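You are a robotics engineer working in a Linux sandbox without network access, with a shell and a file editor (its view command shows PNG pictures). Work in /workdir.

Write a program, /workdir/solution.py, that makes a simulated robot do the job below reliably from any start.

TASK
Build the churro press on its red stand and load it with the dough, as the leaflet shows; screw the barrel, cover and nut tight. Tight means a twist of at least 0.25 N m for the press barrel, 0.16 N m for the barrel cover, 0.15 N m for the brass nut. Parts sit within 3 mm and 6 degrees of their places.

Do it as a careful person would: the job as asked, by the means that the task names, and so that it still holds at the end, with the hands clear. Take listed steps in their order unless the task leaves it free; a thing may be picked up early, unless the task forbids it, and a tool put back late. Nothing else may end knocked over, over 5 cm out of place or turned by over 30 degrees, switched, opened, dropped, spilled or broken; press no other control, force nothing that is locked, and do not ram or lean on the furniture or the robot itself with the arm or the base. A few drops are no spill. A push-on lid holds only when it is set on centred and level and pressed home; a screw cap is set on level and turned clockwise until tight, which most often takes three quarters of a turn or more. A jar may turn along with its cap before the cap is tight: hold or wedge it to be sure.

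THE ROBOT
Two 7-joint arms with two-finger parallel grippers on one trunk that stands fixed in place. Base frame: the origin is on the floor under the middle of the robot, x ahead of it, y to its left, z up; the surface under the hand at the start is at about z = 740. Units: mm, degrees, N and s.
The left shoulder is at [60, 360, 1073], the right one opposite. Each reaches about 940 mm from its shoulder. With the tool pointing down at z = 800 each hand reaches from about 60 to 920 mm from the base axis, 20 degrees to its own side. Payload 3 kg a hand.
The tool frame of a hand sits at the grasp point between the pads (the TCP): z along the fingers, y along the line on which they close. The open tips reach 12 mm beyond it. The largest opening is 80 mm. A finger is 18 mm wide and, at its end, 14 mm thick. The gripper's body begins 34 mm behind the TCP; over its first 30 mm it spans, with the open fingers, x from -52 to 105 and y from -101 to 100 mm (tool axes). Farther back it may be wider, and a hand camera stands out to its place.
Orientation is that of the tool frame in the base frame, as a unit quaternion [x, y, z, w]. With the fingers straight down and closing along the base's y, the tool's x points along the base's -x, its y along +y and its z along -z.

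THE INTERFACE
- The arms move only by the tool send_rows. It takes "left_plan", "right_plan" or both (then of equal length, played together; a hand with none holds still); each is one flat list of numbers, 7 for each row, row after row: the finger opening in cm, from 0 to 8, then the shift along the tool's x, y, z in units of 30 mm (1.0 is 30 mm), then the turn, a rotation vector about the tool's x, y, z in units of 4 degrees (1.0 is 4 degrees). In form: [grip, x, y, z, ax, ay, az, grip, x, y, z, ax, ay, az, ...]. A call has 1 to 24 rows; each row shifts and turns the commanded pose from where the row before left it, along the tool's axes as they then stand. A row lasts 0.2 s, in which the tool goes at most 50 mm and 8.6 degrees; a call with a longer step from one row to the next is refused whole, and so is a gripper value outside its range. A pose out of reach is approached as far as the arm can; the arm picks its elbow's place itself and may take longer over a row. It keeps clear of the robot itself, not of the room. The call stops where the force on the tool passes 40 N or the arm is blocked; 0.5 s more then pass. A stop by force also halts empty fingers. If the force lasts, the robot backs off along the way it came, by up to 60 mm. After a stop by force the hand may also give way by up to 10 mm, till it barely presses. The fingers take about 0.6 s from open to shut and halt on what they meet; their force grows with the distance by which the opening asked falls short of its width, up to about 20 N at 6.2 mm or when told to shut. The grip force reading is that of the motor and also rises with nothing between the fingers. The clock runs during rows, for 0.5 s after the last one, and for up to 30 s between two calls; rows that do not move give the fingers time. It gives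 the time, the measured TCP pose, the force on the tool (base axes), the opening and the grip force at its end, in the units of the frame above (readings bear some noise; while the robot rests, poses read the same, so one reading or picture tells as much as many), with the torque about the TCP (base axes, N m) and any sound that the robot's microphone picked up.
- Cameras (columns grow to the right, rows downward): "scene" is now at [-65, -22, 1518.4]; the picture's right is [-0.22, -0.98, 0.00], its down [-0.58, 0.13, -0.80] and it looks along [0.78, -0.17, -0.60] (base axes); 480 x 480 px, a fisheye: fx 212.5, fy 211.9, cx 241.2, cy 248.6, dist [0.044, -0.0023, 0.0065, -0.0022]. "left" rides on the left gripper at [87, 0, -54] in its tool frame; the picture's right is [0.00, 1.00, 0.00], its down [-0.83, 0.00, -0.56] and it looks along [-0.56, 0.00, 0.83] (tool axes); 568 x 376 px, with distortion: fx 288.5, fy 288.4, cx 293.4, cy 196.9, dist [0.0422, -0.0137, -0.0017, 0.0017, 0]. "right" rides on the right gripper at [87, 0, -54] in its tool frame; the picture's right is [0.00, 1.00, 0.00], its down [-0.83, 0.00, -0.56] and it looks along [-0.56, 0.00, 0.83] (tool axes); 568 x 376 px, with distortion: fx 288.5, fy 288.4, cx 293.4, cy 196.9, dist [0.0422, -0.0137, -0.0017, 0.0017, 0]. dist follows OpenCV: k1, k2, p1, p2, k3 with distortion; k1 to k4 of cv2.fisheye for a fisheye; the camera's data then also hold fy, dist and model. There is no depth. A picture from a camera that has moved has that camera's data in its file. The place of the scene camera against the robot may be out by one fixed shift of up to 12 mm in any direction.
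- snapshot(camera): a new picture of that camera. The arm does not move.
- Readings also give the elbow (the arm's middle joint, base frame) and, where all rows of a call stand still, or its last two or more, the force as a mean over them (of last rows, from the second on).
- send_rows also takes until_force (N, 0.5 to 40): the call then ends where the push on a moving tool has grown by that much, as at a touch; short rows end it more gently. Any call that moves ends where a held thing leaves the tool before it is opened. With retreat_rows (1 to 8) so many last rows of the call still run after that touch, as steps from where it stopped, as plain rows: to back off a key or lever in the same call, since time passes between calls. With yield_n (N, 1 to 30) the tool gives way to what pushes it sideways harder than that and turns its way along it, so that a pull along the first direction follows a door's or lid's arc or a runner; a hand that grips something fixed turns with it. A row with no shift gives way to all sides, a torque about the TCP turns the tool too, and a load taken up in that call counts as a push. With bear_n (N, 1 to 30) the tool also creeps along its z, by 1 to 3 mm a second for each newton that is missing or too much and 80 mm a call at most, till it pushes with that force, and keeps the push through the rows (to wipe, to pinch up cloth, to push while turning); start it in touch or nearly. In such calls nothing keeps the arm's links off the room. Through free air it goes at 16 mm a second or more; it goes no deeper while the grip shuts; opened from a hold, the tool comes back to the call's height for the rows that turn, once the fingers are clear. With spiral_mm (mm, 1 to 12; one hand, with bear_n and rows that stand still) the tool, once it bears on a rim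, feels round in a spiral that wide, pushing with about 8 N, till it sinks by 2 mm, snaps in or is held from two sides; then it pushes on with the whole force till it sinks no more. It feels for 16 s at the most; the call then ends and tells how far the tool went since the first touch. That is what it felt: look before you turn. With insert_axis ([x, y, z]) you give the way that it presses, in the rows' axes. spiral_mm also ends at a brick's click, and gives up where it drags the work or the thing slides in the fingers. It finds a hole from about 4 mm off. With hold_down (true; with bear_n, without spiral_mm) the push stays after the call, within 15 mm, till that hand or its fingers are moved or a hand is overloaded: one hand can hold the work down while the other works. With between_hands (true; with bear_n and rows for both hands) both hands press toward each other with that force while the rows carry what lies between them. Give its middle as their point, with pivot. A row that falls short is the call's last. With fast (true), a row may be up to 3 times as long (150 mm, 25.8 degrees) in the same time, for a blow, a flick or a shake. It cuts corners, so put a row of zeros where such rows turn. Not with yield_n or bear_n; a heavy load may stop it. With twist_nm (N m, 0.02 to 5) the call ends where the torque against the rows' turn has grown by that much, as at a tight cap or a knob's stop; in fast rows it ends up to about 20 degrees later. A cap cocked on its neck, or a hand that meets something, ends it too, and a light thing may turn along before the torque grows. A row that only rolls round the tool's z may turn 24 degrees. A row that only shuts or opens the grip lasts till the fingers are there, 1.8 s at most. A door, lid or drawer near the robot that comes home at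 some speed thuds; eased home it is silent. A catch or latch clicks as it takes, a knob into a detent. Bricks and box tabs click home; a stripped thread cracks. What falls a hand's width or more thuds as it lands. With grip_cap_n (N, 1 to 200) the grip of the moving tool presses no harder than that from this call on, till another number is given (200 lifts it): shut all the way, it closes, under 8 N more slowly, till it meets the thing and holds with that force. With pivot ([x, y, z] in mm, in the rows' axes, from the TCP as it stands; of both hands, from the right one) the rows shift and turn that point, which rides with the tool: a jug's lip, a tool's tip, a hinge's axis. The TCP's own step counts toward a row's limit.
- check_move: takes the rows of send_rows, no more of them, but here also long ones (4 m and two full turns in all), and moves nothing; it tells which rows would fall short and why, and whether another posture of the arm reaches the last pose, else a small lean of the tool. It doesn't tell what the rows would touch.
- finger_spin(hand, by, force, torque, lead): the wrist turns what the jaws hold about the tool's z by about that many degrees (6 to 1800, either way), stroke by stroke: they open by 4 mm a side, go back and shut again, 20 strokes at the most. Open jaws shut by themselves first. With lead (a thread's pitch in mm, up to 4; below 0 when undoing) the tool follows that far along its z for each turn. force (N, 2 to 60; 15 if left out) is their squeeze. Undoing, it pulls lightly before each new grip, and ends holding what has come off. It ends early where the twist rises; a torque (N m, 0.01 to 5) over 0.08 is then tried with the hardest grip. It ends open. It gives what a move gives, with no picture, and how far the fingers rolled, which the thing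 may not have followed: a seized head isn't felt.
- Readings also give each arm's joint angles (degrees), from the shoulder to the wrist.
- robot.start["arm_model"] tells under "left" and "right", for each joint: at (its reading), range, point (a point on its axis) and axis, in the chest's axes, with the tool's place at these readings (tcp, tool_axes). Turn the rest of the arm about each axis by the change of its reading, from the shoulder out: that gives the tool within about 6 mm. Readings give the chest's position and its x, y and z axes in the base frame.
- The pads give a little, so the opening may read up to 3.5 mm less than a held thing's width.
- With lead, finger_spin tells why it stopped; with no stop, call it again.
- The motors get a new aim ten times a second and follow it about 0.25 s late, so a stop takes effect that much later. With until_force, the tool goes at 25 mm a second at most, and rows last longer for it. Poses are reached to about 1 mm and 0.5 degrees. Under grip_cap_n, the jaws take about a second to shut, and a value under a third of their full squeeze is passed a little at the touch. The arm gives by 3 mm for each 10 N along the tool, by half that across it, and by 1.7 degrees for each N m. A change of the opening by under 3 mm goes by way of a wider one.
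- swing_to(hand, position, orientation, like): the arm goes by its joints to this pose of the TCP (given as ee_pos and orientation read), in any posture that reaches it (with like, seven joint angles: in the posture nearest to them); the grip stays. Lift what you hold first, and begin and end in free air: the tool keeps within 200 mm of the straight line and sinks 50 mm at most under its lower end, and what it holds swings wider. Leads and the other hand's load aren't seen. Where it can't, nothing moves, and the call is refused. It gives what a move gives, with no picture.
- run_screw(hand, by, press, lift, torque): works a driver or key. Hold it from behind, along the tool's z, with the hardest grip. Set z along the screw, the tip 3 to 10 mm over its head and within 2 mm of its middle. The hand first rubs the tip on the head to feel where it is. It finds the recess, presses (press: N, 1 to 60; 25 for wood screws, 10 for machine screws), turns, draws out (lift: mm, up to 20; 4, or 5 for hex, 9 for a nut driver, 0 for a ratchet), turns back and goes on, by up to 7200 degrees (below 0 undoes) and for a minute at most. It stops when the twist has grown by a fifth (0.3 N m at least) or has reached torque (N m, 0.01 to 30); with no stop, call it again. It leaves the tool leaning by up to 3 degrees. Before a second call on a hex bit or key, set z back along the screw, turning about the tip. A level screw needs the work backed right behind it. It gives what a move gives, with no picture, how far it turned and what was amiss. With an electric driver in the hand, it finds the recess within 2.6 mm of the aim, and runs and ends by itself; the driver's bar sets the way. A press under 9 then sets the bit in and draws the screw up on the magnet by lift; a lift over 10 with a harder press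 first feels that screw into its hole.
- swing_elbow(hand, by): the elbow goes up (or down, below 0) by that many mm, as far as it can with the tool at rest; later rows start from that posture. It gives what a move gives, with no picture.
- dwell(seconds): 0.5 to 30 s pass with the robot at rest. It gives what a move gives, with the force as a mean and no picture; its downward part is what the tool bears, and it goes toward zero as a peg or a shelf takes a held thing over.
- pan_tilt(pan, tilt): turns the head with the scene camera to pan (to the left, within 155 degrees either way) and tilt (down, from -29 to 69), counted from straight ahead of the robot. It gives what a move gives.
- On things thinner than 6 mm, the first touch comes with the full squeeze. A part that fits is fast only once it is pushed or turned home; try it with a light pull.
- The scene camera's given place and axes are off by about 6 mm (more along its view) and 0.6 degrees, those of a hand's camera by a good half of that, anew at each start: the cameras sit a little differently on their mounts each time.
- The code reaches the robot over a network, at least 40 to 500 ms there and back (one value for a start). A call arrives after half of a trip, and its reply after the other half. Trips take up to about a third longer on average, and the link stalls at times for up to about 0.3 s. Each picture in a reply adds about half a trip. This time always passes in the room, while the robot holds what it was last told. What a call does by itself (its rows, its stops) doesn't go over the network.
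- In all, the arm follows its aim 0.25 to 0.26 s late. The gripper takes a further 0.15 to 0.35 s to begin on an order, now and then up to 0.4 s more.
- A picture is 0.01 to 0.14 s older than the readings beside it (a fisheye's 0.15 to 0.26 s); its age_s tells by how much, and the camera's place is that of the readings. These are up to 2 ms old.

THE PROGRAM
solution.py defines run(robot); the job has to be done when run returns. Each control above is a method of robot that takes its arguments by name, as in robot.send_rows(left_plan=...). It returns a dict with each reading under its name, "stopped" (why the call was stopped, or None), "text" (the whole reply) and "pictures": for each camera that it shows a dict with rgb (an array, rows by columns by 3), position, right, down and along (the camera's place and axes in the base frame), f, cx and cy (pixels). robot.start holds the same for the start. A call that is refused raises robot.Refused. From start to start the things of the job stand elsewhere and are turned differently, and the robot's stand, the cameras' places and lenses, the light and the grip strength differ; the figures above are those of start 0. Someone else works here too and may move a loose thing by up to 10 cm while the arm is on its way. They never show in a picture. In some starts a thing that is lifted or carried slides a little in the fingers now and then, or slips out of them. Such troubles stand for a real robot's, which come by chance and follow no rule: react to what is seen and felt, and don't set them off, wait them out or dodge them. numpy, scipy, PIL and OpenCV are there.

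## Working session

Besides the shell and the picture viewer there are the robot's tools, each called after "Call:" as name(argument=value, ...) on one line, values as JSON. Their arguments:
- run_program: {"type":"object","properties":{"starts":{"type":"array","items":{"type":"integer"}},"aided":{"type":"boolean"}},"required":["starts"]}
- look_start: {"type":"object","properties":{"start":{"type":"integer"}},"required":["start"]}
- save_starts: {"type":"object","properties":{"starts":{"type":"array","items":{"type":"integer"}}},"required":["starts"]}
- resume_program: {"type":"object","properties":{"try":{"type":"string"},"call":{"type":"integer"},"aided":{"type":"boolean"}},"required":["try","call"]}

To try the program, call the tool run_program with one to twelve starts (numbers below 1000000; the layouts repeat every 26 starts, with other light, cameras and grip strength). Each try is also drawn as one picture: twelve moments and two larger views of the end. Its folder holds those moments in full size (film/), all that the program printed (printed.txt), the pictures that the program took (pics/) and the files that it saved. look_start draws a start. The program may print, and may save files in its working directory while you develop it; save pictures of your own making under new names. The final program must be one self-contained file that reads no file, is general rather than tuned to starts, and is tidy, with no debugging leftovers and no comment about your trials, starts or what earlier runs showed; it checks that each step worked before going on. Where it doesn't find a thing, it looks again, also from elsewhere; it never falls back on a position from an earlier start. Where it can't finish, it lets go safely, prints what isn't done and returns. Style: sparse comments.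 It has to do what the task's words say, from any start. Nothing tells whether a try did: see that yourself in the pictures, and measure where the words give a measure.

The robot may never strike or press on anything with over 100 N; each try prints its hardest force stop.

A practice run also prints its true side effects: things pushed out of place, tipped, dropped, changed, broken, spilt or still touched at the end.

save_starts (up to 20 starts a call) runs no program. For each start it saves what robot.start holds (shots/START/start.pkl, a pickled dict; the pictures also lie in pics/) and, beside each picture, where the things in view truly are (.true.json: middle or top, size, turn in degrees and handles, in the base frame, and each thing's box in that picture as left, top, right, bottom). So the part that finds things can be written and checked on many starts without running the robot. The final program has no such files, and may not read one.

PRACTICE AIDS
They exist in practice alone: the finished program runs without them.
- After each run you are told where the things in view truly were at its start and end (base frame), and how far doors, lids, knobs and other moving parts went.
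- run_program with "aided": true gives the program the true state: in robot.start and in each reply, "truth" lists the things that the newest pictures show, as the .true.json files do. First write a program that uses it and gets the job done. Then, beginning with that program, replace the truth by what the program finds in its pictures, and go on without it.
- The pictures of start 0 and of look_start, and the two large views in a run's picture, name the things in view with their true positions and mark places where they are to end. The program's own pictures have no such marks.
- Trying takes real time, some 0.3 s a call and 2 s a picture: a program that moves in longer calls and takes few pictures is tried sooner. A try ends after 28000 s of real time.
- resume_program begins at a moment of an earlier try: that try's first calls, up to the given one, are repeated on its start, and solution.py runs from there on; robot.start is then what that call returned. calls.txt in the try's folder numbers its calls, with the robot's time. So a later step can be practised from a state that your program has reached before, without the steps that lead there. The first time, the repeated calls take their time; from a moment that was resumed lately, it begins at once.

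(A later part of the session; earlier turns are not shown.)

```bash
cd /workdir && cat src/d_motion.py src/e_plan.py
```

```text
# ---------------------------------------------------------------- the arms

LINK_RADIUS = 68.0


def span(load):
    """How wide a body in the tool's frame is between the pads."""
    x, y, z = load.cloud.T
    return 2 * np.abs(y[(np.abs(x) < 10) & (np.abs(z) < 12.5)]).max(initial=0)


def line(start, *goals, speed=20.0, spin=7.5):
    """Poses from the start through the goals, easing in and out of each leg."""
    poses = []
    for last, goal in zip((start, *goals), goals):
        count = max(norm(goal.pos - last.pos) / speed, np.hypot(goal.yaw - last.yaw, goal.tilt - last.tilt) / spin)
        steps = np.array([0.6, *[1] * int(np.ceil(count - 1)), 0.4, 0] if count > 1 else [1])
        poses += [last.towards(goal, t) for t in np.cumsum(steps) / steps.sum()]
    return poses


def roll(start, goal, spin):
    """Poses that turn the tool about the vertical; one that points straight down may do so fast."""
    upright = abs(start.tilt) + abs(goal.tilt) < 0.01 and norm(goal.pos[:2] - start.pos[:2]) < 0.01
    return line(start, goal, spin=spin if upright else min(spin, 8))


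class Link:
    """Passes calls to the robot and keeps its latest readings."""

    def __init__(self, robot):
        self.robot = robot
        self.now = robot.start

    def __call__(self, control, **arguments):
        try:
            reply = getattr(self.robot, control)(**arguments)
        except self.robot.Refused as refusal:
            raise Trouble(f'{control} was refused: {refusal}') from None
        if 'left_ee_pos' in reply:
            self.now = reply
        return reply


class Kinematics:
    def __init__(self, start, name):
        model = start['arm_model'][name]
        self.side = 1 if name == 'left' else -1
        self.zero, self.limits = np.array(model['at']), np.array(model['range'])
        self.points = np.array(model['point']) + start['chest position']
        self.axes = np.array(model['axis']) / norm(model['axis'])[:, None]
        self.tool = Frame(np.array(model['tcp']) + start['chest position'], np.array(model['tool_axes']).T)
        self.shoulder = self.points[0]

    def forward(self, joints):
        """For each posture, the tool's place and axes, and a point on every joint with its axis."""
        angles = np.radians(joints - self.zero)[..., None, None]
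        cross = np.cross(np.eye(3), self.axes[:, None])
        turns = np.eye(3) + np.sin(angles) * cross + (1 - np.cos(angles)) * (cross @ cross)
        for i in range(1, 7):
            turns[:, i] = turns[:, i - 1] @ turns[:, i]
        links = np.diff([*self.points, self.tool.pos], axis=0)
        chain = self.shoulder + np.cumsum(np.einsum('nkij,kj->nki', turns, links), 1)
        points = np.concatenate([np.tile(self.shoulder, (len(joints), 1, 1)), chain[:, :-1]], 1)
        return chain[:, -1], turns[:, -1] @ self.tool.rot, points, np.einsum('nkij,kj->nki', turns, self.axes)

    def heading(self, pos):
        return bearing(pos - self.shoulder)

    def solve(self, poses):
        """Joint angles near the usual posture, and whether they reach each pose."""
        pos = np.array([p.pos for p in poses])
        rot = np.array([p.frame.rot for p in poses])
        heading = np.array([self.heading(p.pos) for p in poses])
        seed = np.tile([0.0, 15, 0, 110, 0, 55, 0], (len(poses), 1))
        seed[:, 0] = -self.side * heading * 0.7
        seed[:, 2] = -self.side * heading * 0.3
        seed[:, 6] = self.side * (np.array([p.yaw for p in poses]) - heading)
        low, high = self.limits.T + [[6], [-6]]
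        low[3] = 36
        joints = np.clip(seed, low, high)
        for pull in [0.02] * 10 + [0.0] * 8:
            at, axes_at, points, axes = self.forward(joints)
            error = np.hstack([(pos - at) / 4, np.degrees(np.cross(axes_at, rot, axis=1).sum(2)) / 2])
            jac = np.concatenate([np.radians(np.cross(axes, at[:, None] - points)) / 4, axes], 2)
            step = np.linalg.solve(jac @ jac.transpose(0, 2, 1) + (pull + 0.003) * np.eye(7),
                                   jac @ error[..., None] + pull * (seed - joints)[..., None])[..., 0]
            step *= np.minimum(1, 25 / (np.abs(step).max(1, keepdims=True) + 1e-9))
            joints = np.clip(joints + step, low, high)
        same_winding = np.abs(joints[:, 6] - seed[:, 6]) < 110
        return joints, (norm(error) < 0.3) & same_winding

    def strain(self, joints, tilts):
        """How awkward each posture is, about 0 in the middle of the ranges. A tilted tool needs a bent wrist."""
        bend = joints[:, 5] - np.interp(np.abs(tilts), (0, 25), (-33, 8))
        room = np.minimum(joints - self.limits[:, 0], self.limits[:, 1] - joints)
        room[:, 3] = np.minimum(room[:, 3] + 10, joints[:, 3] - 22)
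        room[:, 5] = np.minimum(room[:, 5], bend + 5)
        cost = (np.maximum(0, 1 - room / 40) ** 2).sum(1) * 2 + (joints[:, 4] / 200) ** 2
        return np.where(bend > 8, cost, np.inf)

    def limbs(self, joints):
        """For each posture, points along the middle of the links. The forearm bulges on its inner side."""
        pos, rot, points, axes = self.forward(joints)
        chain = np.concatenate([points[:, [2, 3, 5]], (pos - 207 * rot[:, :, 2])[:, None]], 1)
        forearm = [points[:, 5:6] + self.side * (back * axes[:, 4:5] - inward * axes[:, 5:6])
                   for back, inward in ((0, 65), (55, 65), (110, 60), (165, 45), (220, 20), (280, 0))]
        return np.concatenate([chain[:, :-1] * (1 - t) + chain[:, 1:] * t for t in np.linspace(0, 1, 7)] + forearm, 1)

    def cloud(self, joints, tool, opening):
        directions = unit(np.moveaxis(np.mgrid[-1:2, -1:2, -1:2], 0, -1).reshape(-1, 3))
        links = self.limbs(joints[None])[0][:, None] + LINK_RADIUS * directions
        return np.vstack([links.reshape(-1, 3), tool.points(Shape('hand', PALM + fingers(opening)).cloud)])


class Arm:
    def __init__(self, link, name):
        self.link, self.name = link, name
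        self.kin = Kinematics(link.robot.start, name)
        self.side = self.kin.side
        self.rest = Pose(vec(450, self.side * 520, 1100), 0.0)
        self.rest_cloud = self.kin.cloud(self.kin.solve([self.rest])[0][0], self.rest.frame, 80)
        self.load = None
        self.busy = False
        self.jaws = min(self.opening, 80.0)
        self.sync()

    def read(self, key):
        return np.array(self.link.now[f'{self.name}_{key}'], float)

    @property
    def frame(self):
        return Frame(self.read('ee_pos'), Rotation.from_quat(self.read('orientation')).as_matrix())

    @property
    def pose(self):
        pos, rot = self.frame
        wound = self.kin.heading(pos) + self.side * self.read('joint angles')[6]
        yaw = wound + wrap(bearing(rot[:, 1]) - 90 - wound)
        return Pose(pos, yaw, float(np.degrees(np.arctan2(rot[2, 0], -rot[2, 2]))))

    @property
    def opening(self):
        return float(self.read('opening'))

    @property
    def dropped(self):
        return self.load is not None and self.opening < max(3, span(self.load) - 14)

    @property
    def cloud(self):
        return self.kin.cloud(self.read('joint angles'), self.frame, self.opening)

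    def sync(self):
        self.aim, self.aim_frame = self.pose, self.frame

    def call(self, control, **arguments):
        """Carries out a move and returns why it stopped, if it did."""
        try:
            reply = self.link(control, **arguments)
        except Trouble:
            self.sync()
            raise
        stop = reply['stopped'] or next((words for words in ('out of reach', 'leant on') if words in reply['text']), None)
        if stop or 'bear_n' in arguments:
            self.sync()
        if self.dropped:
            raise Trouble(f'the {self.load.shape.name} slipped out of the fingers')
        return stop

    def send(self, steps, **options):
        """Plays one row for each step, a pose or a finger opening, and returns why it stopped, if it did."""
        for first in range(0, len(steps), 24):
            rows = []
            for step in steps[first:first + 24]:
                if isinstance(step, Pose):
                    self.aim = step
                else:
                    self.jaws = float(np.clip(step, 0, 80))
                change = self.aim_frame.inverse().then(self.aim.frame)
                rows += [self.jaws / 10, *change.pos / 30, *rotvec(change.rot) / 4]
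                self.aim_frame = self.aim.frame
            stop = self.call('send_rows', **{f'{self.name}_plan': [float(v) for v in rows]}, **options)
            if stop:
                return stop
        return None

    def play(self, steps):
        stop = self.send(steps)
        if stop:
            raise Trouble(f'the {self.name} arm was held up: {stop}')

    def move(self, *goals, speed=20.0):
        self.play(line(self.aim, *goals, speed=speed))

    def arrive(self):
        """Takes up the aimed pose afresh in the planned posture, by swings too small to stray."""
        goal = self.aim
        wanted = self.kin.solve([goal])[0][0]
        for _ in range(5):
            joints = self.read('joint angles')
            drift = np.abs(wanted - joints).max()
            if drift < 10 and self.pose.near(goal, 1.0, 0.6):
                return
            stop = self.call('swing_to', hand=self.name, position=goal.pos.tolist(),
                             orientation=Rotation.from_matrix(goal.frame.rot).as_quat().tolist(),
                             like=(joints + (wanted - joints) * min(1, 20 / drift)).tolist())
            if stop:
                raise Trouble(f'the {self.name} arm was held up: {stop}')
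            self.aim, self.aim_frame = goal, goal.frame
            if drift < 20:
                return

    def settle(self, goal):
        """Goes to a goal close by, correcting by the measured pose."""
        self.move(goal)
        if norm(self.pose.pos[:2] - goal.pos[:2]) > 1:
            self.aim = goal._replace(pos=0.7 * self.pose.pos + 0.3 * goal.pos)
            self.aim_frame = self.aim.frame
            self.move(goal)

    def feel(self, goal, force, slowest=4.5):
        """Nears the goal slowly and tells whether it met something. One stop alone may be noise."""
        last = None
        while True:
            left = [norm(goal.pos - self.aim.pos) + 1e-6]
            while left[-1] > 0:
                left.append(max(0, left[-1] - np.clip(left[-1] / 7, slowest, 4.5 if last is None else 3)))
            if not self.send([goal.towards(self.aim, rest / left[0]) for rest in left[1:]], until_force=force):
                return False
            if last is not None and norm(self.aim.pos - last) < 1:
                return True
            last, slowest = self.aim.pos, min(slowest, 2)

    def bear_down(self, poses, force, **options):
        self.send(poses, bear_n=force, insert_axis=(-self.aim.frame.rot[2]).tolist(), **options)

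    def wiggle(self):
        """Circles under a light push, for the load to slip off a rim."""
        centre = self.aim.raised(-1.2)
        offsets = [about_z(45 * turns) @ [min(3, 0.6 + turns / 7), 0, 0] for turns in range(21)]
        self.play([centre, *map(centre.shifted, offsets), centre, centre.raised(1.2)])


# ---------------------------------------------------------------- planning

Move = namedtuple('Move', 'cost arm pose hover opening end_yaw body', defaults=[None, None])
PALM_POINTS = Shape('palm', PALM).rims[0]
RAKE = 80.0


def reach_below(tilt):
    """How far the lowest corner of a finger lies under the grasp point."""
    return 12 * np.cos(np.radians(tilt)) + 9.5 * abs(np.sin(np.radians(tilt)))


def gripped(body, pose):
    """The body in the tool's frame once the pads have centred it."""
    body = body.moved(pose.frame.inverse())
    axis = body.frame.rot[:, 2]
    if abs(axis[1]) < 0.7:
        body = body.moved(Frame(np.zeros(3), turn(np.degrees(np.cross(axis, unit(axis * [1, 0, 1]))))))
    return body.moved(Frame(body.middle * [0, -1, 0], np.eye(3)))


def usual_load(part, tilt):
    pose = Pose(UP * (part.tips + reach_below(tilt)), 0.0, tilt)
    return gripped(Body(part, Frame(np.zeros(3), np.eye(3))), pose)


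def levelling(load):
    """The tilt of the tool at which the load stands upright or, failing that, lies flat; and whether it stands."""
    x, y, z = load.frame.rot[:, 2]
    tilt = float(np.degrees(np.arctan2(x, -z)))
    if abs(y) > 0.7:
        return 0.0, False
    return (tilt, True) if abs(tilt) < 62 else (wrap(tilt + 90, 180), False)


def setting(load, spot, yaw):
    """The tool pose in which the load rests on the spot."""
    pose = Pose(np.zeros(3), float(yaw), levelling(load)[0])
    body = load.moved(pose.frame)
    return pose._replace(pos=spot - vec(body.middle[:2], body.cloud[:, 2].min()))


def windings(arm, spot, yaw, step):
    """The yaws that many degrees apart which the wrist might reach over the spot, clockwise."""
    first = yaw + step * np.floor((arm.kin.heading(spot) + 205 - yaw) / step)
    return np.arange(first, arm.kin.heading(spot) - 205, -step)


def cheapest(moves):
    return min((move for move in moves if move and np.isfinite(move.cost)), key=lambda move: move.cost, default=None)


class Space:
    """The points that an arm has to keep clear of."""

    def __init__(self, arm, clouds):
        self.kin = arm.kin
        self.points = np.vstack(clouds)
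        self.around = cache(lambda cell: self.points[(np.abs(self.points - 60 * np.array(cell)) < 250).all(1)])
        self.tall = cKDTree(self.points[self.points[:, 2] > TABLE + 60], balanced_tree=False)

    def crowding(self, pose, opening, margin=0.0, load=None):
        """A cost that grows as the hand nears things, infinite within the margin."""
        frame = pose.frame
        if frame.pos[2] + (PALM_POINTS @ frame.rot[2]).min() < TABLE + 4 + margin:
            return np.inf
        local = frame.local(self.around(tuple(np.round(frame.points(UP * -70) / 60))))
        if load:
            near = local[norm(local - load.middle) < load.shape.size + margin]
            if load.moved(frame).cloud[:, 2].min() < TABLE + margin or load.distance(near).min(initial=99) < margin:
                return np.inf
        x, y, z = local.T
        local = local[(x > -75) & (x < 135) & (np.abs(y) < 125) & (z < 35)]
        if not len(local):
            return 0.0
        gaps = np.array([solid.distance(local).min() - allowance
                         for solids, allowance in ((fingers(opening), 0.3), (PALM, 4)) for solid in solids])
        return np.inf if gaps.min() < margin else 0.3 * (np.maximum(0, 1 - gaps / 12) ** 2).sum()

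    def postures(self, poses):
        """The joint angles for the poses and what they cost, infinite where the arm cannot take them."""
        joints, reached = self.kin.solve(poses)
        gaps = self.tall.query(self.kin.limbs(joints), distance_upper_bound=120)[0].min(1) - LINK_RADIUS
        costs = self.kin.strain(joints, [pose.tilt for pose in poses]) + ramp(-gaps, -45, -8)
        return joints, np.where(reached & (gaps > 8), costs, np.inf)
< truncated lines 331-336 >
....towards(hover, t), opening) for t in (0, 0.3, 0.65, 1))

    def passable(self, start, goal, opening, margin, load):
        count = 2 + int(max(norm(goal.pos - start.pos) / 22, np.hypot(goal.yaw - start.yaw, goal.tilt - start.tilt) / 10))
        poses = [start.towards(goal, t) for t in np.linspace(0, 1, count)]
        if margin and any(self.crowding(pose, opening, margin, load) == np.inf for pose in poses):
            return False
        joints, costs = self.postures(poses)
        return np.isfinite(costs[1:]).all() and np.abs(np.diff(joints, axis=0)).max() < 45


class Planner:
    def __init__(self, scene, arms):
        self.scene, self.arms = scene, arms
        self.chance = np.random.default_rng(0)
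        self.whims = {}
        self.variety = 0.0

    def partner(self, arm):
        return self.arms[arm is self.arms[0]]

    def space(self, arm, bodies, extra=()):
        other = self.partner(arm)
        return Space(arm, [body.cloud for body in bodies]
                     + [BACK_SHELF.cloud, other.cloud if other.busy else other.rest_cloud, *extra])

    def vary(self, amount):
        """Makes later choices differ from the ones that failed."""
        self.variety, self.whims = amount, {}

    def preference(self, arm, pose):
        key = arm.name, round(pose.yaw / 30), round(pose.tilt / 10)
        whim = self.whims.setdefault(key, self.chance.random())
        return self.variety * whim + abs(pose.yaw - arm.aim.yaw) / 2000 - 0.15 * pose.near(arm.aim.at(pose.pos[2]), 12, 5)

    def route(self, arm, goal):
        """Waypoints that rise, cross over and come down to the goal."""
        start, load = arm.aim, arm.load
        space = self.space(arm, self.scene.others(load and load.shape))
        opening = max(arm.jaws, arm.opening)
        ups, downs = ([pose] + [pose.raised(rise) for rise in (25, 60, 110, 170, 240, 320) if pose.pos[2] + rise < 1170]
                      for pose in (start, goal))
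        middle, shoulder = start.towards(goal, 0.5), arm.kin.shoulder
        vias = [Pose(vec(shoulder[:2] + reach * unit(middle.pos[:2] - shoulder[:2]), height), middle.yaw)
                for reach in (450, 600) for height in (950, 1090, 1170)]
        nodes = ups + downs + vias
        first, last, via = np.split(np.arange(len(nodes)), [len(ups), len(ups) + len(downs)])

        def length(path):
            return norm(np.diff([start.pos, *(nodes[i].pos for i in path), goal.pos], axis=0)).sum() + 100 * len(path)

        @cache
        def passable(a, b, margin):
            return a == b or space.passable(nodes[a], nodes[b], opening, margin, load)

        paths = sorted([*product(first, last), *product(first, via, last)], key=length)
        for margin, path in product((20, 8), paths):
            if (passable(0, path[0], 0) and passable(path[-1], len(ups), 0)
                    and all(passable(a, b, margin) for a, b in zip(path, path[1:]))):
                return [nodes[i] for i in path if i not in (0, len(ups))] + [goal]
        raise Trouble(f'the {arm.name} hand finds no clear way')

    def grips(self, arm, body):
        """The ways to take hold of a body, each with a cost and the body as the hand would treat it."""
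        part = body.shape
        if body.frame.lean < 45:
            yaws = windings(arm, body.middle, body.frame.yaw if part.period else 0, 180 if part is HANDLE else 15)
            for tilt, shift, yaw in product((0, 12, -12, 24, -24, 50), (0, 32, -32) if part is HANDLE else (0,), yaws):
                spot = body.frame.points(vec(shift, 0, part.tips)) + UP * reach_below(tilt)
                kept_lean = abs(body.frame.rot[:, 2] @ about_z(yaw)[:, 0])
                yield abs(tilt) / 25 + abs(shift) / 30 + 8 * kept_lean, Pose(spot, yaw, tilt), body
        else:
            flipped = Body(part, body.frame.then(Frame(UP * part.height, about_y(180))))
            ways = [(body, 0, depth) for depth in (0.2, 0.45)]
            if part is DOUGH:
                ways += [(flipped, 0, 0.2), (flipped, 0, 0.45), (body, 90, 0.5)]
            for (lying, across, depth), tilt in product(ways, (0, 12, 24, 40, 50, -12, -24)):
                for yaw in windings(arm, body.middle, bearing(lying.frame.rot[:, 2]) + across, 180):
                    spot = lying.frame.points(UP * part.height * (1 - depth))
                    spot[2] = max(spot[2], TABLE + 1.5 + reach_below(tilt))
                    yield depth, Pose(spot, yaw, tilt), lying

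    def grasp(self, part, destination=None, obstacles=None):
        """The best way to pick the part up so that it can go on to the destination, or None."""
        body = self.scene.bodies[part]
        obstacles = self.scene.others(part) if obstacles is None else obstacles
        if any(overlaps(body.moved(Frame(UP * rise, np.eye(3))), [other], 1.5, 1) for rise in (8, 20)
               for other in obstacles if other.shape in self.scene.loose and other.middle[2] > body.middle[2]):
            return None
        options, onward, best = [], {}, None
        top = body.cloud[:, 2].max()
        for arm in self.arms:
            space = self.space(arm, obstacles)
            costs, poses, bodies = zip(*self.grips(arm, body))
            hovers = [pose.at(max(top + 12 + reach_below(pose.tilt), pose.pos[2] + 35)) for pose in poses]
            costs = space.efforts(list(poses), hovers) + costs + [self.preference(arm, pose) for pose in poses]
            options += [(Move(cost, arm, pose, hover, None, body=held), space)
                        for cost, pose, hover, held in zip(costs, poses, hovers, bodies) if np.isfinite(cost)]
        for move, space in sorted(options, key=lambda option: option[0].cost):
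            known = [m.cost for key, m in onward.items() if m and key[0] == move.arm.name]
            ahead = min(known, default=0) if body.frame.lean < 45 else 0
            if best and move.cost + ahead + 0.02 > best.cost:
                continue
            load = gripped(move.body, move.pose)
            if min(solid.distance(load.cloud).min() for solid in PALM) < 1:
                continue
            move = cheapest(move._replace(opening=opening, cost=move.cost + extra + space.descent(move.pose, move.hover, opening))
                            for opening, extra in ((min(80, span(load) + 24), 0), (span(load) + 11, 0.4)))
            if move and destination:
                kept = load.frame.rot if part is COLLAR else load.frame.rot[:, 2]
                key = move.arm.name, *np.round(vec(load.frame.pos, 10 * kept.ravel()))
                if key not in onward:
                    onward[key] = destination(move.arm, load)
                move = onward[key] and move._replace(cost=move.cost + onward[key].cost)
            best = cheapest([best, move])
        return best

    def lowerings(self, arm, load, spot, yaws, height, space):
        """For each yaw, the move that brings the load down on the spot from that height and lets it go."""
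        poses = [setting(load, spot, yaw) for yaw in yaws]
        hovers = [pose.raised(height - spot[2]) for pose in poses]
        opening = span(load) + 13
        return [Move(cost + (space.descent(pose, hover, opening) if np.isfinite(cost) else 0), arm, pose, hover, opening)
                for cost, pose, hover in zip(space.efforts(poses, hovers), poses, hovers)]

    def preferred(self, moves):
        return cheapest(move._replace(cost=move.cost + self.preference(move.arm, move.pose)) for move in moves)

    def sweep(self, arm, load, spot, height, space, least):
        """The longest clockwise turn of the load on the spot, as a move to its start with the yaw of its end."""
        moves = self.lowerings(arm, load, spot, windings(arm, spot, 0, 10), height, space)
        costs = np.array([move.cost for move in moves])
        runs = ndimage.find_objects(ndimage.label(costs < costs.min() + 0.6)[0])
        run = max((moves[cells] for cells, in runs), key=len, default=[])
        if 10 * (len(run) - 1) < least:
            return None
        return run[0]._replace(cost=costs.min() + 8 / len(run), end_yaw=run[-1].pose.yaw)

    def seat(self, arm, load):
        """The best way to bring the load to its seat on the press, or None."""
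        part, scene = load.shape, self.scene
        spot, height = scene.on_axis(part.seat), scene.top + 20
        space = self.space(arm, scene.others(part))
        tilt, stands = levelling(load)
        if not stands or abs(tilt) > 30 and part not in (COVER, DOUGH) or part is HANDLE and abs(load.middle[0]) > 20:
            return None
        if part.thread or part is HANDLE:
            return self.sweep(arm, load, spot, height, space, 100 if part is HANDLE else 30)
        yaws = windings(arm, spot, 0, 20)
        if part is COLLAR:
            yaw = scene.bodies[STAND].frame.yaw - load.moved(setting(load, spot, 0).frame).frame.yaw
            yaws = windings(arm, spot, yaw, 180)
        return self.preferred(self.lowerings(arm, load, spot, yaws, height, space))

    def free_spots(self, part):
        """Roomy places on the table that both arms reach."""
        spots = np.array([(x, y, TABLE) for x in range(370, 730, 20) for y in range(-300, 301, 20)], float)
        room = np.full(len(spots), 75.0)
        for body in self.scene.others(part):
            tall = body.shape is STAND or body.cloud[:, 2].max() > TABLE + 40
            room = np.minimum(room, body.distance(spots + 5 * UP) - part.radius - 60 * tall)
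        reaches = np.array([norm(spots[:, :2] - arm.kin.shoulder[:2]) for arm in self.arms])
        worth = room - np.maximum(0, reaches.max(0) - 680) / 2 - np.maximum(0, 450 - reaches.min(0)) / 2
        worth -= norm(spots - self.scene.on_axis(0)) / 50
        chosen = []
        for spot in spots[np.argsort(-worth)[:60]]:
            if all(norm(spot - other) > 70 for other in chosen):
                chosen.append(spot)
        return chosen[:3]

    def spot(self, arm, load):
        """The best way to stand the load on a free place of the table, or None."""
        space = self.space(arm, self.scene.others(load.shape))
        for rank, spot in enumerate(self.free_spots(load.shape)):
            move = self.preferred(self.lowerings(arm, load, spot, windings(arm, spot, 0, 30), TABLE + 35, space))
            if move:
                return move._replace(cost=move.cost + rank + 4 * (not levelling(load)[1]))
        return None

    def screwing(self, part, arms=None, extra=(), least=30):
        """The best way to grip a mounted part and turn it on, or None."""
        spot = self.scene.seated(part).frame.pos
        moves = []
        for arm in arms or [arm for arm in self.arms if not arm.busy]:
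            space = self.space(arm, self.scene.others(part), extra)
            for tilt in (50, 58) if part is COVER else (0, 15, -15):
                move = self.sweep(arm, usual_load(part, tilt), spot, self.scene.top + 15 - part.tips, space, least)
                moves.append(move and move._replace(cost=move.cost + abs(tilt) / 30))
        return cheapest(moves)

    def steadying(self, yaws):
        """The best way for one hand to hold an end of the handle, lying at one of the yaws,
        that leaves the other hand room to turn the nut."""
        centre = self.scene.on_axis(HANDLE.seat + HANDLE.height / 2)
        options = []
        for arm in self.arms:
            space = self.space(arm, self.scene.others(HANDLE))
            poses = [Pose(centre + np.sign(tilt) * about_z(wound) @ [50, 0, 0], wound, tilt) for yaw in yaws
                     for wound in windings(arm, centre, yaw, 180) for tilt in (60.0, 75.0, 90.0, -60.0, -75.0, -90.0)]
            hovers = [pose.raised(50) for pose in poses]
            joints = arm.kin.solve(poses)[0]
            costs = space.efforts(poses, hovers) + [self.preference(arm, pose) for pose in poses]
            costs -= [0.3 * (abs(wrap(pose.yaw - self.scene.bodies[STAND].frame.yaw, 180)) < 1) for pose in poses]
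            options += [(Move(cost + space.descent(pose, hover, 48), arm, pose, hover, 48.0), posture)
                        for cost, pose, hover, posture in zip(costs, poses, hovers, joints) if np.isfinite(cost)]
        moves = []
        for move, posture in sorted(options, key=lambda option: option[0].cost)[:24]:
            cloud = move.arm.kin.cloud(posture, move.pose.frame, 24)
            other = self.partner(move.arm)
            space = self.space(other, self.scene.others(NUT), [cloud])
            turning = self.sweep(other, usual_load(NUT, 0), self.scene.seated(NUT).frame.pos, self.scene.top + 10, space, 30)
            moves.append(turning and move._replace(cost=move.cost + turning.cost))
        return cheapest(moves)

    def raking(self, part):
        """The best way to set the fingertips down behind a part and draw it nearer, or None."""
        body, others = self.scene.bodies[part], self.scene.others(part)
        moves = []
        for arm, heading in product(self.arms, (0, 25, -25, 50, -50)):
            away, across = about_z(heading).T[:2]
            ends = [body.moved(Frame(-away * RAKE * share, np.eye(3))) for share in (0.5, 1)]
            if any(overlaps(end, others, 1) for end in ends):
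                continue
            space = self.space(arm, others)
            opening = min(60, 0.3 * np.ptp(body.cloud @ across))
            depth = ((body.cloud - body.middle) @ away).max() + 16
            poses = [Pose(vec((body.middle + away * depth)[:2], TABLE + 2 + reach_below(tilt)), yaw, tilt)
                     for yaw in windings(arm, body.middle, heading, 180) for tilt in range(-40, 41, 8)]
            hovers = [pose.at(body.cloud[:, 2].max() + 30) for pose in poses]
            for cost, pose, hover in zip(space.efforts(poses, hovers), poses, hovers):
                if np.isfinite(cost):
                    cost += max(space.descent(pose, end, opening) for end in (hover, pose.shifted(-away * RAKE)))
                    moves.append(Move(cost + abs(heading) / 25, arm, pose, hover, opening, body=ends[1]))
        return self.preferred(moves)

    def blocker(self, part):
        """A loose neighbour that has to go before the part can be picked up, or None."""
        scene, body = self.scene, self.scene.bodies[part]
        near = sorted(neighbours(body, [scene.bodies[other] for other in scene.loose], 110),
                      key=lambda other: other.distance(body.cloud).min())
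        movable = [other.shape for other in near if self.grasp(other.shape, self.spot)]
        freeing = [shape for shape in movable if self.grasp(part, self.spot, scene.others(part, shape))]
        return (freeing + movable + [None])[0]

    def shut_in(self, part):
        """Whether the growing press will keep the hands from the part by the time that it is needed."""
        fixed = self.scene.others(*STEPS) + [self.scene.seated(earlier) for earlier in STEPS[:STEPS.index(part)]]
        return not self.grasp(part, None, fixed)
```

```bash
cd /workdir && cat src/f_task.py; sed -n 82,96p src/e_plan.py
```

```text
# ---------------------------------------------------------------- the job

VIEWPOINTS = [[(430, 440, 1120, 0, 15), (430, 130, 1120, 0, 15), (660, 90, 1080, 25, 0), (680, 470, 1080, -35, 0)],
              [(380, 300, 1080, 50, 10), (520, 60, 1090, -50, 20), (700, 200, 1080, -90, 10), (640, 520, 1060, 40, 15)],
              [(330, 420, 1000, -60, 20), (380, 60, 1080, 70, 25), (700, 60, 1080, 80, 25), (740, 400, 1040, 0, 20)]]
SLIDE = 6.5  # a load that stops this little short of its seat has slid down in the fingers
PUSH = 2.5  # how far the arm is flexed to press on a part while screwing it


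class Job:
    def __init__(self, robot):
        self.link = Link(robot)
        self.arms = [Arm(self.link, name) for name in ('left', 'right')]
        self.cameras = {arm.name: Camera() for arm in self.arms}
        self.scene = Scene()
        self.plan = Planner(self.scene, self.arms)
        self.done = []

    # Getting about and looking

    def park(self, arm):
        if not arm.aim.near(arm.rest, 10, 5):
            arm.move(*self.plan.route(arm, arm.rest), speed=45)
            arm.arrive()

    def travel(self, arm, goal):
        other = self.plan.partner(arm)
        if not other.busy:
            self.park(other)
        if arm.aim.near(goal, 10, 8):
            arm.move(goal)
        else:
            arm.move(*self.plan.route(arm, goal), speed=30 if arm.load else 45)
        arm.arrive()

    def photograph(self, arm):
        picture = self.link('snapshot', camera=arm.name)['pictures'][arm.name]
        if arm.load:
            self.scene.bodies[arm.load.shape] = arm.load.moved(arm.frame)
        return View(self.cameras[arm.name], picture, arm.frame, arm.opening)

    def photographs(self, arm, poses):
        """Pictures from those of the poses that the arm can get to."""
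        views = []
        for pose in poses:
            try:
                self.travel(arm, pose)
            except Trouble:
                continue
            views.append(self.photograph(arm))
        return views

    def survey(self):
        """Looks over the table, from new places each time, until everything is found."""
        views = []
        for viewpoints in VIEWPOINTS:
            for arm in self.arms:
                arm.jaws = 80.0
                views += self.photographs(arm, [Pose(vec(x, arm.side * y, z), arm.side * yaw, tilt)
                                                for x, y, z, yaw, tilt in viewpoints])
            self.scene.find_all(views)
            if not set(self.scene.missing) - {BOARD}:
                return views
        raise Trouble('not found: ' + ', '.join(shape.name for shape in self.scene.missing))

    def get_bearings(self):
        views = self.survey()
        self.scene.calibrate(views)
        above = self.scene.on_axis(170)
        for arm in reversed(self.arms):
            heading = arm.kin.heading(above)
            views += self.photographs(arm, [Pose(above, heading + arm.side * yaw) for yaw in (-110, -20, 70)])
        self.scene.calibrate(views)

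    def look(self, arm, wanted):
        """Updates the scene from where the hand is; `wanted` is a loose part or the stand."""
        scene, view = self.scene, self.photograph(arm)
        if wanted is STAND and not scene.track_press(view):
            raise Trouble('the stand is not where it was')
        if wanted in scene.loose and not scene.track(wanted, view):
            del scene.bodies[wanted]
            raise Trouble(f'the {wanted.name} is not where it was')
        scene.notice_changes(view, wanted, arm.load and arm.load.shape)

    def approach(self, choose, wanted):
        """Hovers over the chosen place until a look from there no longer changes the choice."""
        last = None
        for _ in range(6):
            move = choose()
            if not move:
                raise Trouble('no hand can get there')
            if last and move.arm is last.arm and move.hover.near(last.hover, 7, 8):
                return move
            if not move.arm.load:
                move.arm.jaws = move.opening
            self.travel(move.arm, move.hover)
            self.look(move.arm, wanted)
            last = move
        raise Trouble('things keep moving')

    # Picking up and setting down

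    def close_on(self, move, body):
        arm = move.arm
        arm.jaws = move.opening
        arm.settle(move.hover)
        if arm.feel(move.pose, force=7) and arm.aim.pos[2] > move.pose.pos[2] + 2:
            raise Trouble(f'the fingers met something on the way to the {body.shape.name}')
        self.shut(arm, body)

    def shut(self, arm, body):
        arm.play([0])
        if not -4.5 < arm.opening - span(gripped(body, arm.aim)) < 4:
            raise Trouble(f'the fingers closed on {arm.opening:.0f} mm instead of on the {body.shape.name}')

    def take(self, part, destination):
        move = self.approach(lambda: self.plan.grasp(part, destination), part)
        arm = move.arm
        self.close_on(move, move.body)
        arm.load = gripped(move.body, arm.pose)
        arm.move(move.pose.raised(6), move.hover)
        return arm

    def let_go(self, arm, opening, height):
        if arm.load:
            self.scene.bodies[arm.load.shape] = arm.load.moved(arm.frame)
        arm.load, arm.busy = None, False
        clear = arm.aim.raised(5)
        arm.play([opening, *line(arm.aim, clear, clear.at(max(height, clear.pos[2])), speed=25)])

    def put_down(self, arm):
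        part = arm.load.shape
        move = self.approach(lambda: self.plan.spot(arm, arm.load), None)
        arm.move(move.hover)
        arm.feel(move.pose.raised(-4), force=4, slowest=2)
        if arm.pose.pos[2] > move.pose.pos[2] + 2 * SLIDE:
            raise Trouble(f'something lies where the {part.name} was to be put')
        self.let_go(arm, move.opening, arm.load.moved(arm.frame).cloud[:, 2].max() + 30)
        body = self.scene.bodies[part]
        self.scene.bodies[part] = resting(part, about_z(body.frame.yaw) if body.frame.lean < 45 else body.frame.rot, body.middle)

    def set_aside(self, part):
        self.put_down(self.take(part, self.plan.spot))

    def make_room(self):
        for part in self.scene.loose:
            if self.plan.shut_in(part):
                self.free(part)
                if self.plan.shut_in(part):
                    self.set_aside(part)

    def rake(self, part):
        move = self.approach(lambda: self.plan.raking(part), part)
        arm = move.arm
        arm.settle(move.hover)
        if arm.feel(move.pose, force=5) or arm.feel(move.pose.shifted(move.body.middle - self.scene.bodies[part].middle), force=8):
            raise Trouble(f'the fingers met something while drawing the {part.name} nearer')
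        self.scene.bodies[part] = move.body
        arm.move(arm.aim.at(move.hover.pos[2]))

    def free(self, part):
        for _ in range(5):
            if self.plan.grasp(part, self.plan.spot):
                return
            out_of_reach = not self.plan.grasp(part, None, self.scene.others(*self.scene.loose))
            if out_of_reach and self.plan.raking(part):
                self.rake(part)
            elif blocker := self.plan.blocker(part):
                self.set_aside(blocker)
        raise Trouble(f'no hand can get at the {part.name}')

    # Mounting

    def lower(self, move):
        """Lowers the load onto its seat, feeling for the way in, and tells whether it got there."""
        arm, goal = move.arm, move.pose
        part = arm.load.shape
        square = 13 * (part is HANDLE)

        def gap():
            return arm.pose.pos[2] - goal.pos[2]

        arm.settle(move.hover.raised(-10))
        for _ in range(3):
            arm.feel(arm.aim.at(goal.pos[2] - 4), force=4, slowest=1.2)
            stuck = gap()
            if stuck < SLIDE + square:
                break
            arm.bear_down([arm.aim] * 4, 6, spiral_mm=3.5)
            if gap() > stuck - 2:
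                return False
        while SLIDE < gap() < SLIDE + square and arm.aim.yaw > move.end_yaw + 5:
            arm.bear_down(line(arm.aim, arm.aim._replace(yaw=max(move.end_yaw, arm.aim.yaw - 30)), spin=1.5), 4)
        if part in (NOZZLE, BARREL, COVER) and 1.2 < gap() < SLIDE:
            arm.wiggle()
            arm.feel(arm.aim.at(goal.pos[2] - 4), force=4, slowest=1.2)
        return gap() < SLIDE

    def insert(self, arm):
        part = arm.load.shape
        for _ in range(2):
            move = self.approach(lambda: self.plan.seat(arm, arm.load), STAND)
            if self.lower(move):
                break
            arm.move(arm.aim.at(move.hover.pos[2]), speed=12)
        else:
            raise Trouble(f'the {part.name} does not go into its place')
        if part.thread:
            arm.load, self.scene.bodies[part] = None, self.scene.seated(part)
            self.scene.mounted.append(part)
            arm.move(arm.aim._replace(tilt=move.pose.tilt))
            self.stroke(arm, part, move.end_yaw)
        else:
            self.let_go(arm, move.opening, max(self.scene.top, TABLE + part.seat + part.height) + 50)
            self.check(arm, part)
            self.scene.mounted.append(part)

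    def check(self, arm, part):
        view = self.photograph(arm)
        self.scene.track_press(view)
        if part in (DOUGH, PLUNGER):
            self.scene.bodies[part] = self.scene.seated(part)
        elif not self.scene.confirm(part, view):
            raise Trouble(f'the {part.name} does not show in its place')

    def mount(self, part):
        for _ in range(3):
            if self.plan.grasp(part, self.plan.seat):
                break
            self.free(part)
            if not self.plan.grasp(part, self.plan.seat):
                self.set_aside(part)
        self.insert(self.take(part, self.plan.seat))

    # Screwing

    def wind_up(self, arm, wanted, end_yaw):
        """Turns on in small steps while the thread resists, and tells whether it reached the wanted twist."""
        twists = []
        while arm.aim.yaw > end_yaw - 6:
            arm.play([arm.aim._replace(yaw=arm.aim.yaw - 2.5)])
            twists.append(arm.read('wrist_torque')[2])
            if len(twists) > 1 and np.mean(twists[-2:]) > wanted or len(twists) > 11 and np.mean(twists[-10:]) > wanted - 0.06:
                return True
            if len(twists) > 3 and max(twists[-3:]) < wanted / 3:
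                break
        return False

    def stroke(self, arm, part, end_yaw):
        """Pushes on the gripped part and turns it clockwise to that yaw. Tells whether it got tight."""
        pitch, wanted, speed = part.thread
        push = PUSH
        while arm.aim.yaw > end_yaw + 3:
            start = arm.aim.raised(-push)
            end = start._replace(yaw=end_yaw).raised(-pitch * (start.yaw - end_yaw) / 360)
            if not arm.send([start, *roll(start, end, speed)[:-1], end.raised(push)], twist_nm=0.85 * wanted):
                break
            arm.move(arm.aim._replace(tilt=start.tilt))
            if self.wind_up(arm, wanted, end_yaw):
                return True
            push = 0
        return False

    def grip_to_turn(self, part, least=30):
        """Grips a mounted part at the start of a stroke and returns the move."""
        move = self.plan.screwing(part, least=least)
        if not move:
            raise Trouble(f'no hand can turn the {part.name}')
        arm = move.arm
        move = move._replace(pose=move.pose.raised(1 + part.thread.pitch * (move.pose.yaw - move.end_yaw) / 360))
        if arm.aim._replace(yaw=move.pose.yaw).near(move.pose, 14, 3):
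            self.regrip(move, part)
            return move
        self.clear_press()
        arm.jaws = move.opening
        self.travel(arm, move.hover)
        self.look(arm, STAND)
        axis = self.scene.on_axis(0)[:2]
        move = move._replace(pose=move.pose._replace(pos=vec(axis, move.pose.pos[2])),
                             hover=move.hover._replace(pos=vec(axis, move.hover.pos[2])))
        self.close_on(move, self.scene.seated(part))
        return move

    def regrip(self, move, part):
        """Winds the opened hand back round the part and grips it again."""
        arm = move.arm
        centred = move.pose._replace(yaw=arm.aim.yaw)
        arm.play([move.opening, centred, *roll(centred, move.pose, 22)])
        arm.arrive()
        self.shut(arm, self.scene.seated(part))

    def clear_press(self):
        for arm in self.arms:
            if not arm.busy and norm(arm.aim.pos[:2] - self.scene.on_axis(0)[:2]) < 70:
                self.let_go(arm, max(arm.jaws, arm.opening + 13), self.scene.top + 40)

    def screw(self, part, most, least=30):
        """Turns a mounted part by at most that many degrees. Returns the arm and whether it got tight."""
        move, turned = self.grip_to_turn(part, least), 0
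        while not self.stroke(move.arm, part, move.end_yaw):
            turned += move.pose.yaw - move.end_yaw
            if turned >= most:
                return move.arm, False
            self.regrip(move, part)
        return move.arm, True

    def tighten(self, part):
        arm, tight = self.screw(part, 360 * (part.sink / part.thread.pitch + 2))
        self.clear_press()
        if not tight:
            raise Trouble(f'the {part.name} does not get tight')
        self.check(arm, part)

    def turn_handle(self, yaw, within):
        """Turns the handle to that yaw by the nut, which takes it along once it has run down."""
        for _ in range(12):
            move = self.grip_to_turn(NUT)
            arm = move.arm
            for _ in range(2):
                self.scene.bodies[HANDLE] = self.scene.handle_on_press(self.photograph(arm))
                behind = (self.scene.bodies[HANDLE].frame.yaw - yaw + within) % 180 - within
                if behind < within:
                    return self.clear_press()
                arm.play(roll(arm.aim, arm.aim._replace(yaw=max(move.end_yaw, arm.aim.yaw - behind)), 7))
        raise Trouble('the handle does not turn into place')

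    def tighten_nut(self):
        """The plunger turns freely, so one hand holds the handle while the other tightens the nut."""
        run = 360 * NUT.sink / NUT.thread.pitch
        self.screw(NUT, run - 200)
        move = self.plan.steadying(self.scene.bodies[STAND].frame.yaw + np.arange(0, 180, 15))
        if not move:
            raise Trouble('no hand can hold the handle')
        self.turn_handle(move.pose.yaw, 6)
        move = self.plan.steadying([self.scene.bodies[HANDLE].frame.yaw])
        if not move:
            raise Trouble('no hand can hold the handle as it lies')
        helper = move.arm
        helper.jaws = move.opening
        self.travel(helper, move.hover)
        self.close_on(move, self.scene.bodies[HANDLE])
        helper.busy = True
        arm, tight = self.screw(NUT, run + 400, least=20)
        self.clear_press()
        self.park(arm)
        self.let_go(helper, move.opening, move.hover.pos[2])
        if not tight:
            raise Trouble('the brass nut does not get tight')

    # Keeping going

    def free_hands(self):
        """Puts down what is held and takes the hands clear, the one that steadies the handle last."""
        for arm in sorted(self.arms, key=lambda arm: arm.busy):
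            if arm.dropped:
                self.scene.bodies.pop(arm.load.shape, None)
                arm.load = None
            if arm.load:
                self.put_down(arm)
            elif not arm.aim.near(arm.rest, 10, 5):
                at_press = STAND in self.scene.bodies and norm(arm.aim.pos[:2] - self.scene.on_axis(0)[:2]) < 70
                height = self.scene.top + 40 if at_press else min(arm.aim.pos[2] + 40, 1000)
                self.let_go(arm, max(arm.jaws, arm.opening + 13), height)
            if self.plan.partner(arm).busy:
                self.park(arm)

    def persist(self, what, action, attempts=6):
        for attempt in range(attempts):
            try:
                if attempt:
                    self.free_hands()
                    if set(self.scene.missing) - {BOARD}:
                        self.survey()
                self.plan.vary(0.5 * attempt)
                return action()
            except Trouble as trouble:
                print(f'{what}: {trouble}')
        raise Trouble(f'gave up on this step: {what}')

    def step(self, part):
        if part not in self.scene.mounted:
            if part in (COLLAR, BARREL):
                self.make_room()
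            self.mount(part)
        if part is NUT:
            self.tighten_nut()
        elif part.thread:
            self.tighten(part)

    def work(self):
        self.persist('finding the parts', self.get_bearings, 2)
        for part in STEPS:
            self.persist(part.name, lambda: self.step(part))
            self.done.append(part.name)
        self.persist('lining up the handle', lambda: self.turn_handle(self.scene.bodies[STAND].frame.yaw, 2.5))

    def withdraw(self):
        for action in (self.free_hands, *(lambda arm=arm: self.park(arm) for arm in self.arms)):
            try:
                action()
            except Trouble as trouble:
                print(f'withdrawing: {trouble}')


def run(robot):
    job = Job(robot)
    try:
        job.work()
        print('The press is built, loaded and screwed tight.')
    except Trouble as trouble:
        print(f'{trouble}. Not done:', ', '.join(part.name for part in STEPS if part.name not in job.done))
    job.withdraw()
    def postures(self, poses):
        """The joint angles for the poses and what they cost, infinite where the arm cannot take them."""
        joints, reached = self.kin.solve(poses)
        gaps = self.tall.query(self.kin.limbs(joints), distance_upper_bound=120)[0].min(1) - LINK_RADIUS
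        costs = self.kin.strain(joints, [pose.tilt for pose in poses]) + ramp(-gaps, -45, -8)
        return joints, np.where(reached & (gaps > 8), costs, np.inf)

    def efforts(self, poses, hovers):
        return self.postures(poses + hovers)[1].reshape(2, -1).max(0)

    def descent(self, pose, hover, opening):
        return max(self.crowding(pose.towards(hover, t), opening) for t in (0, 0.3, 0.65, 1))

    def passable(self, start, goal, opening, margin, load):
        count = 2 + int(max(norm(goal.pos - start.pos) / 22, np.hypot(goal.yaw - start.yaw, goal.tilt - start.tilt) / 10))
```

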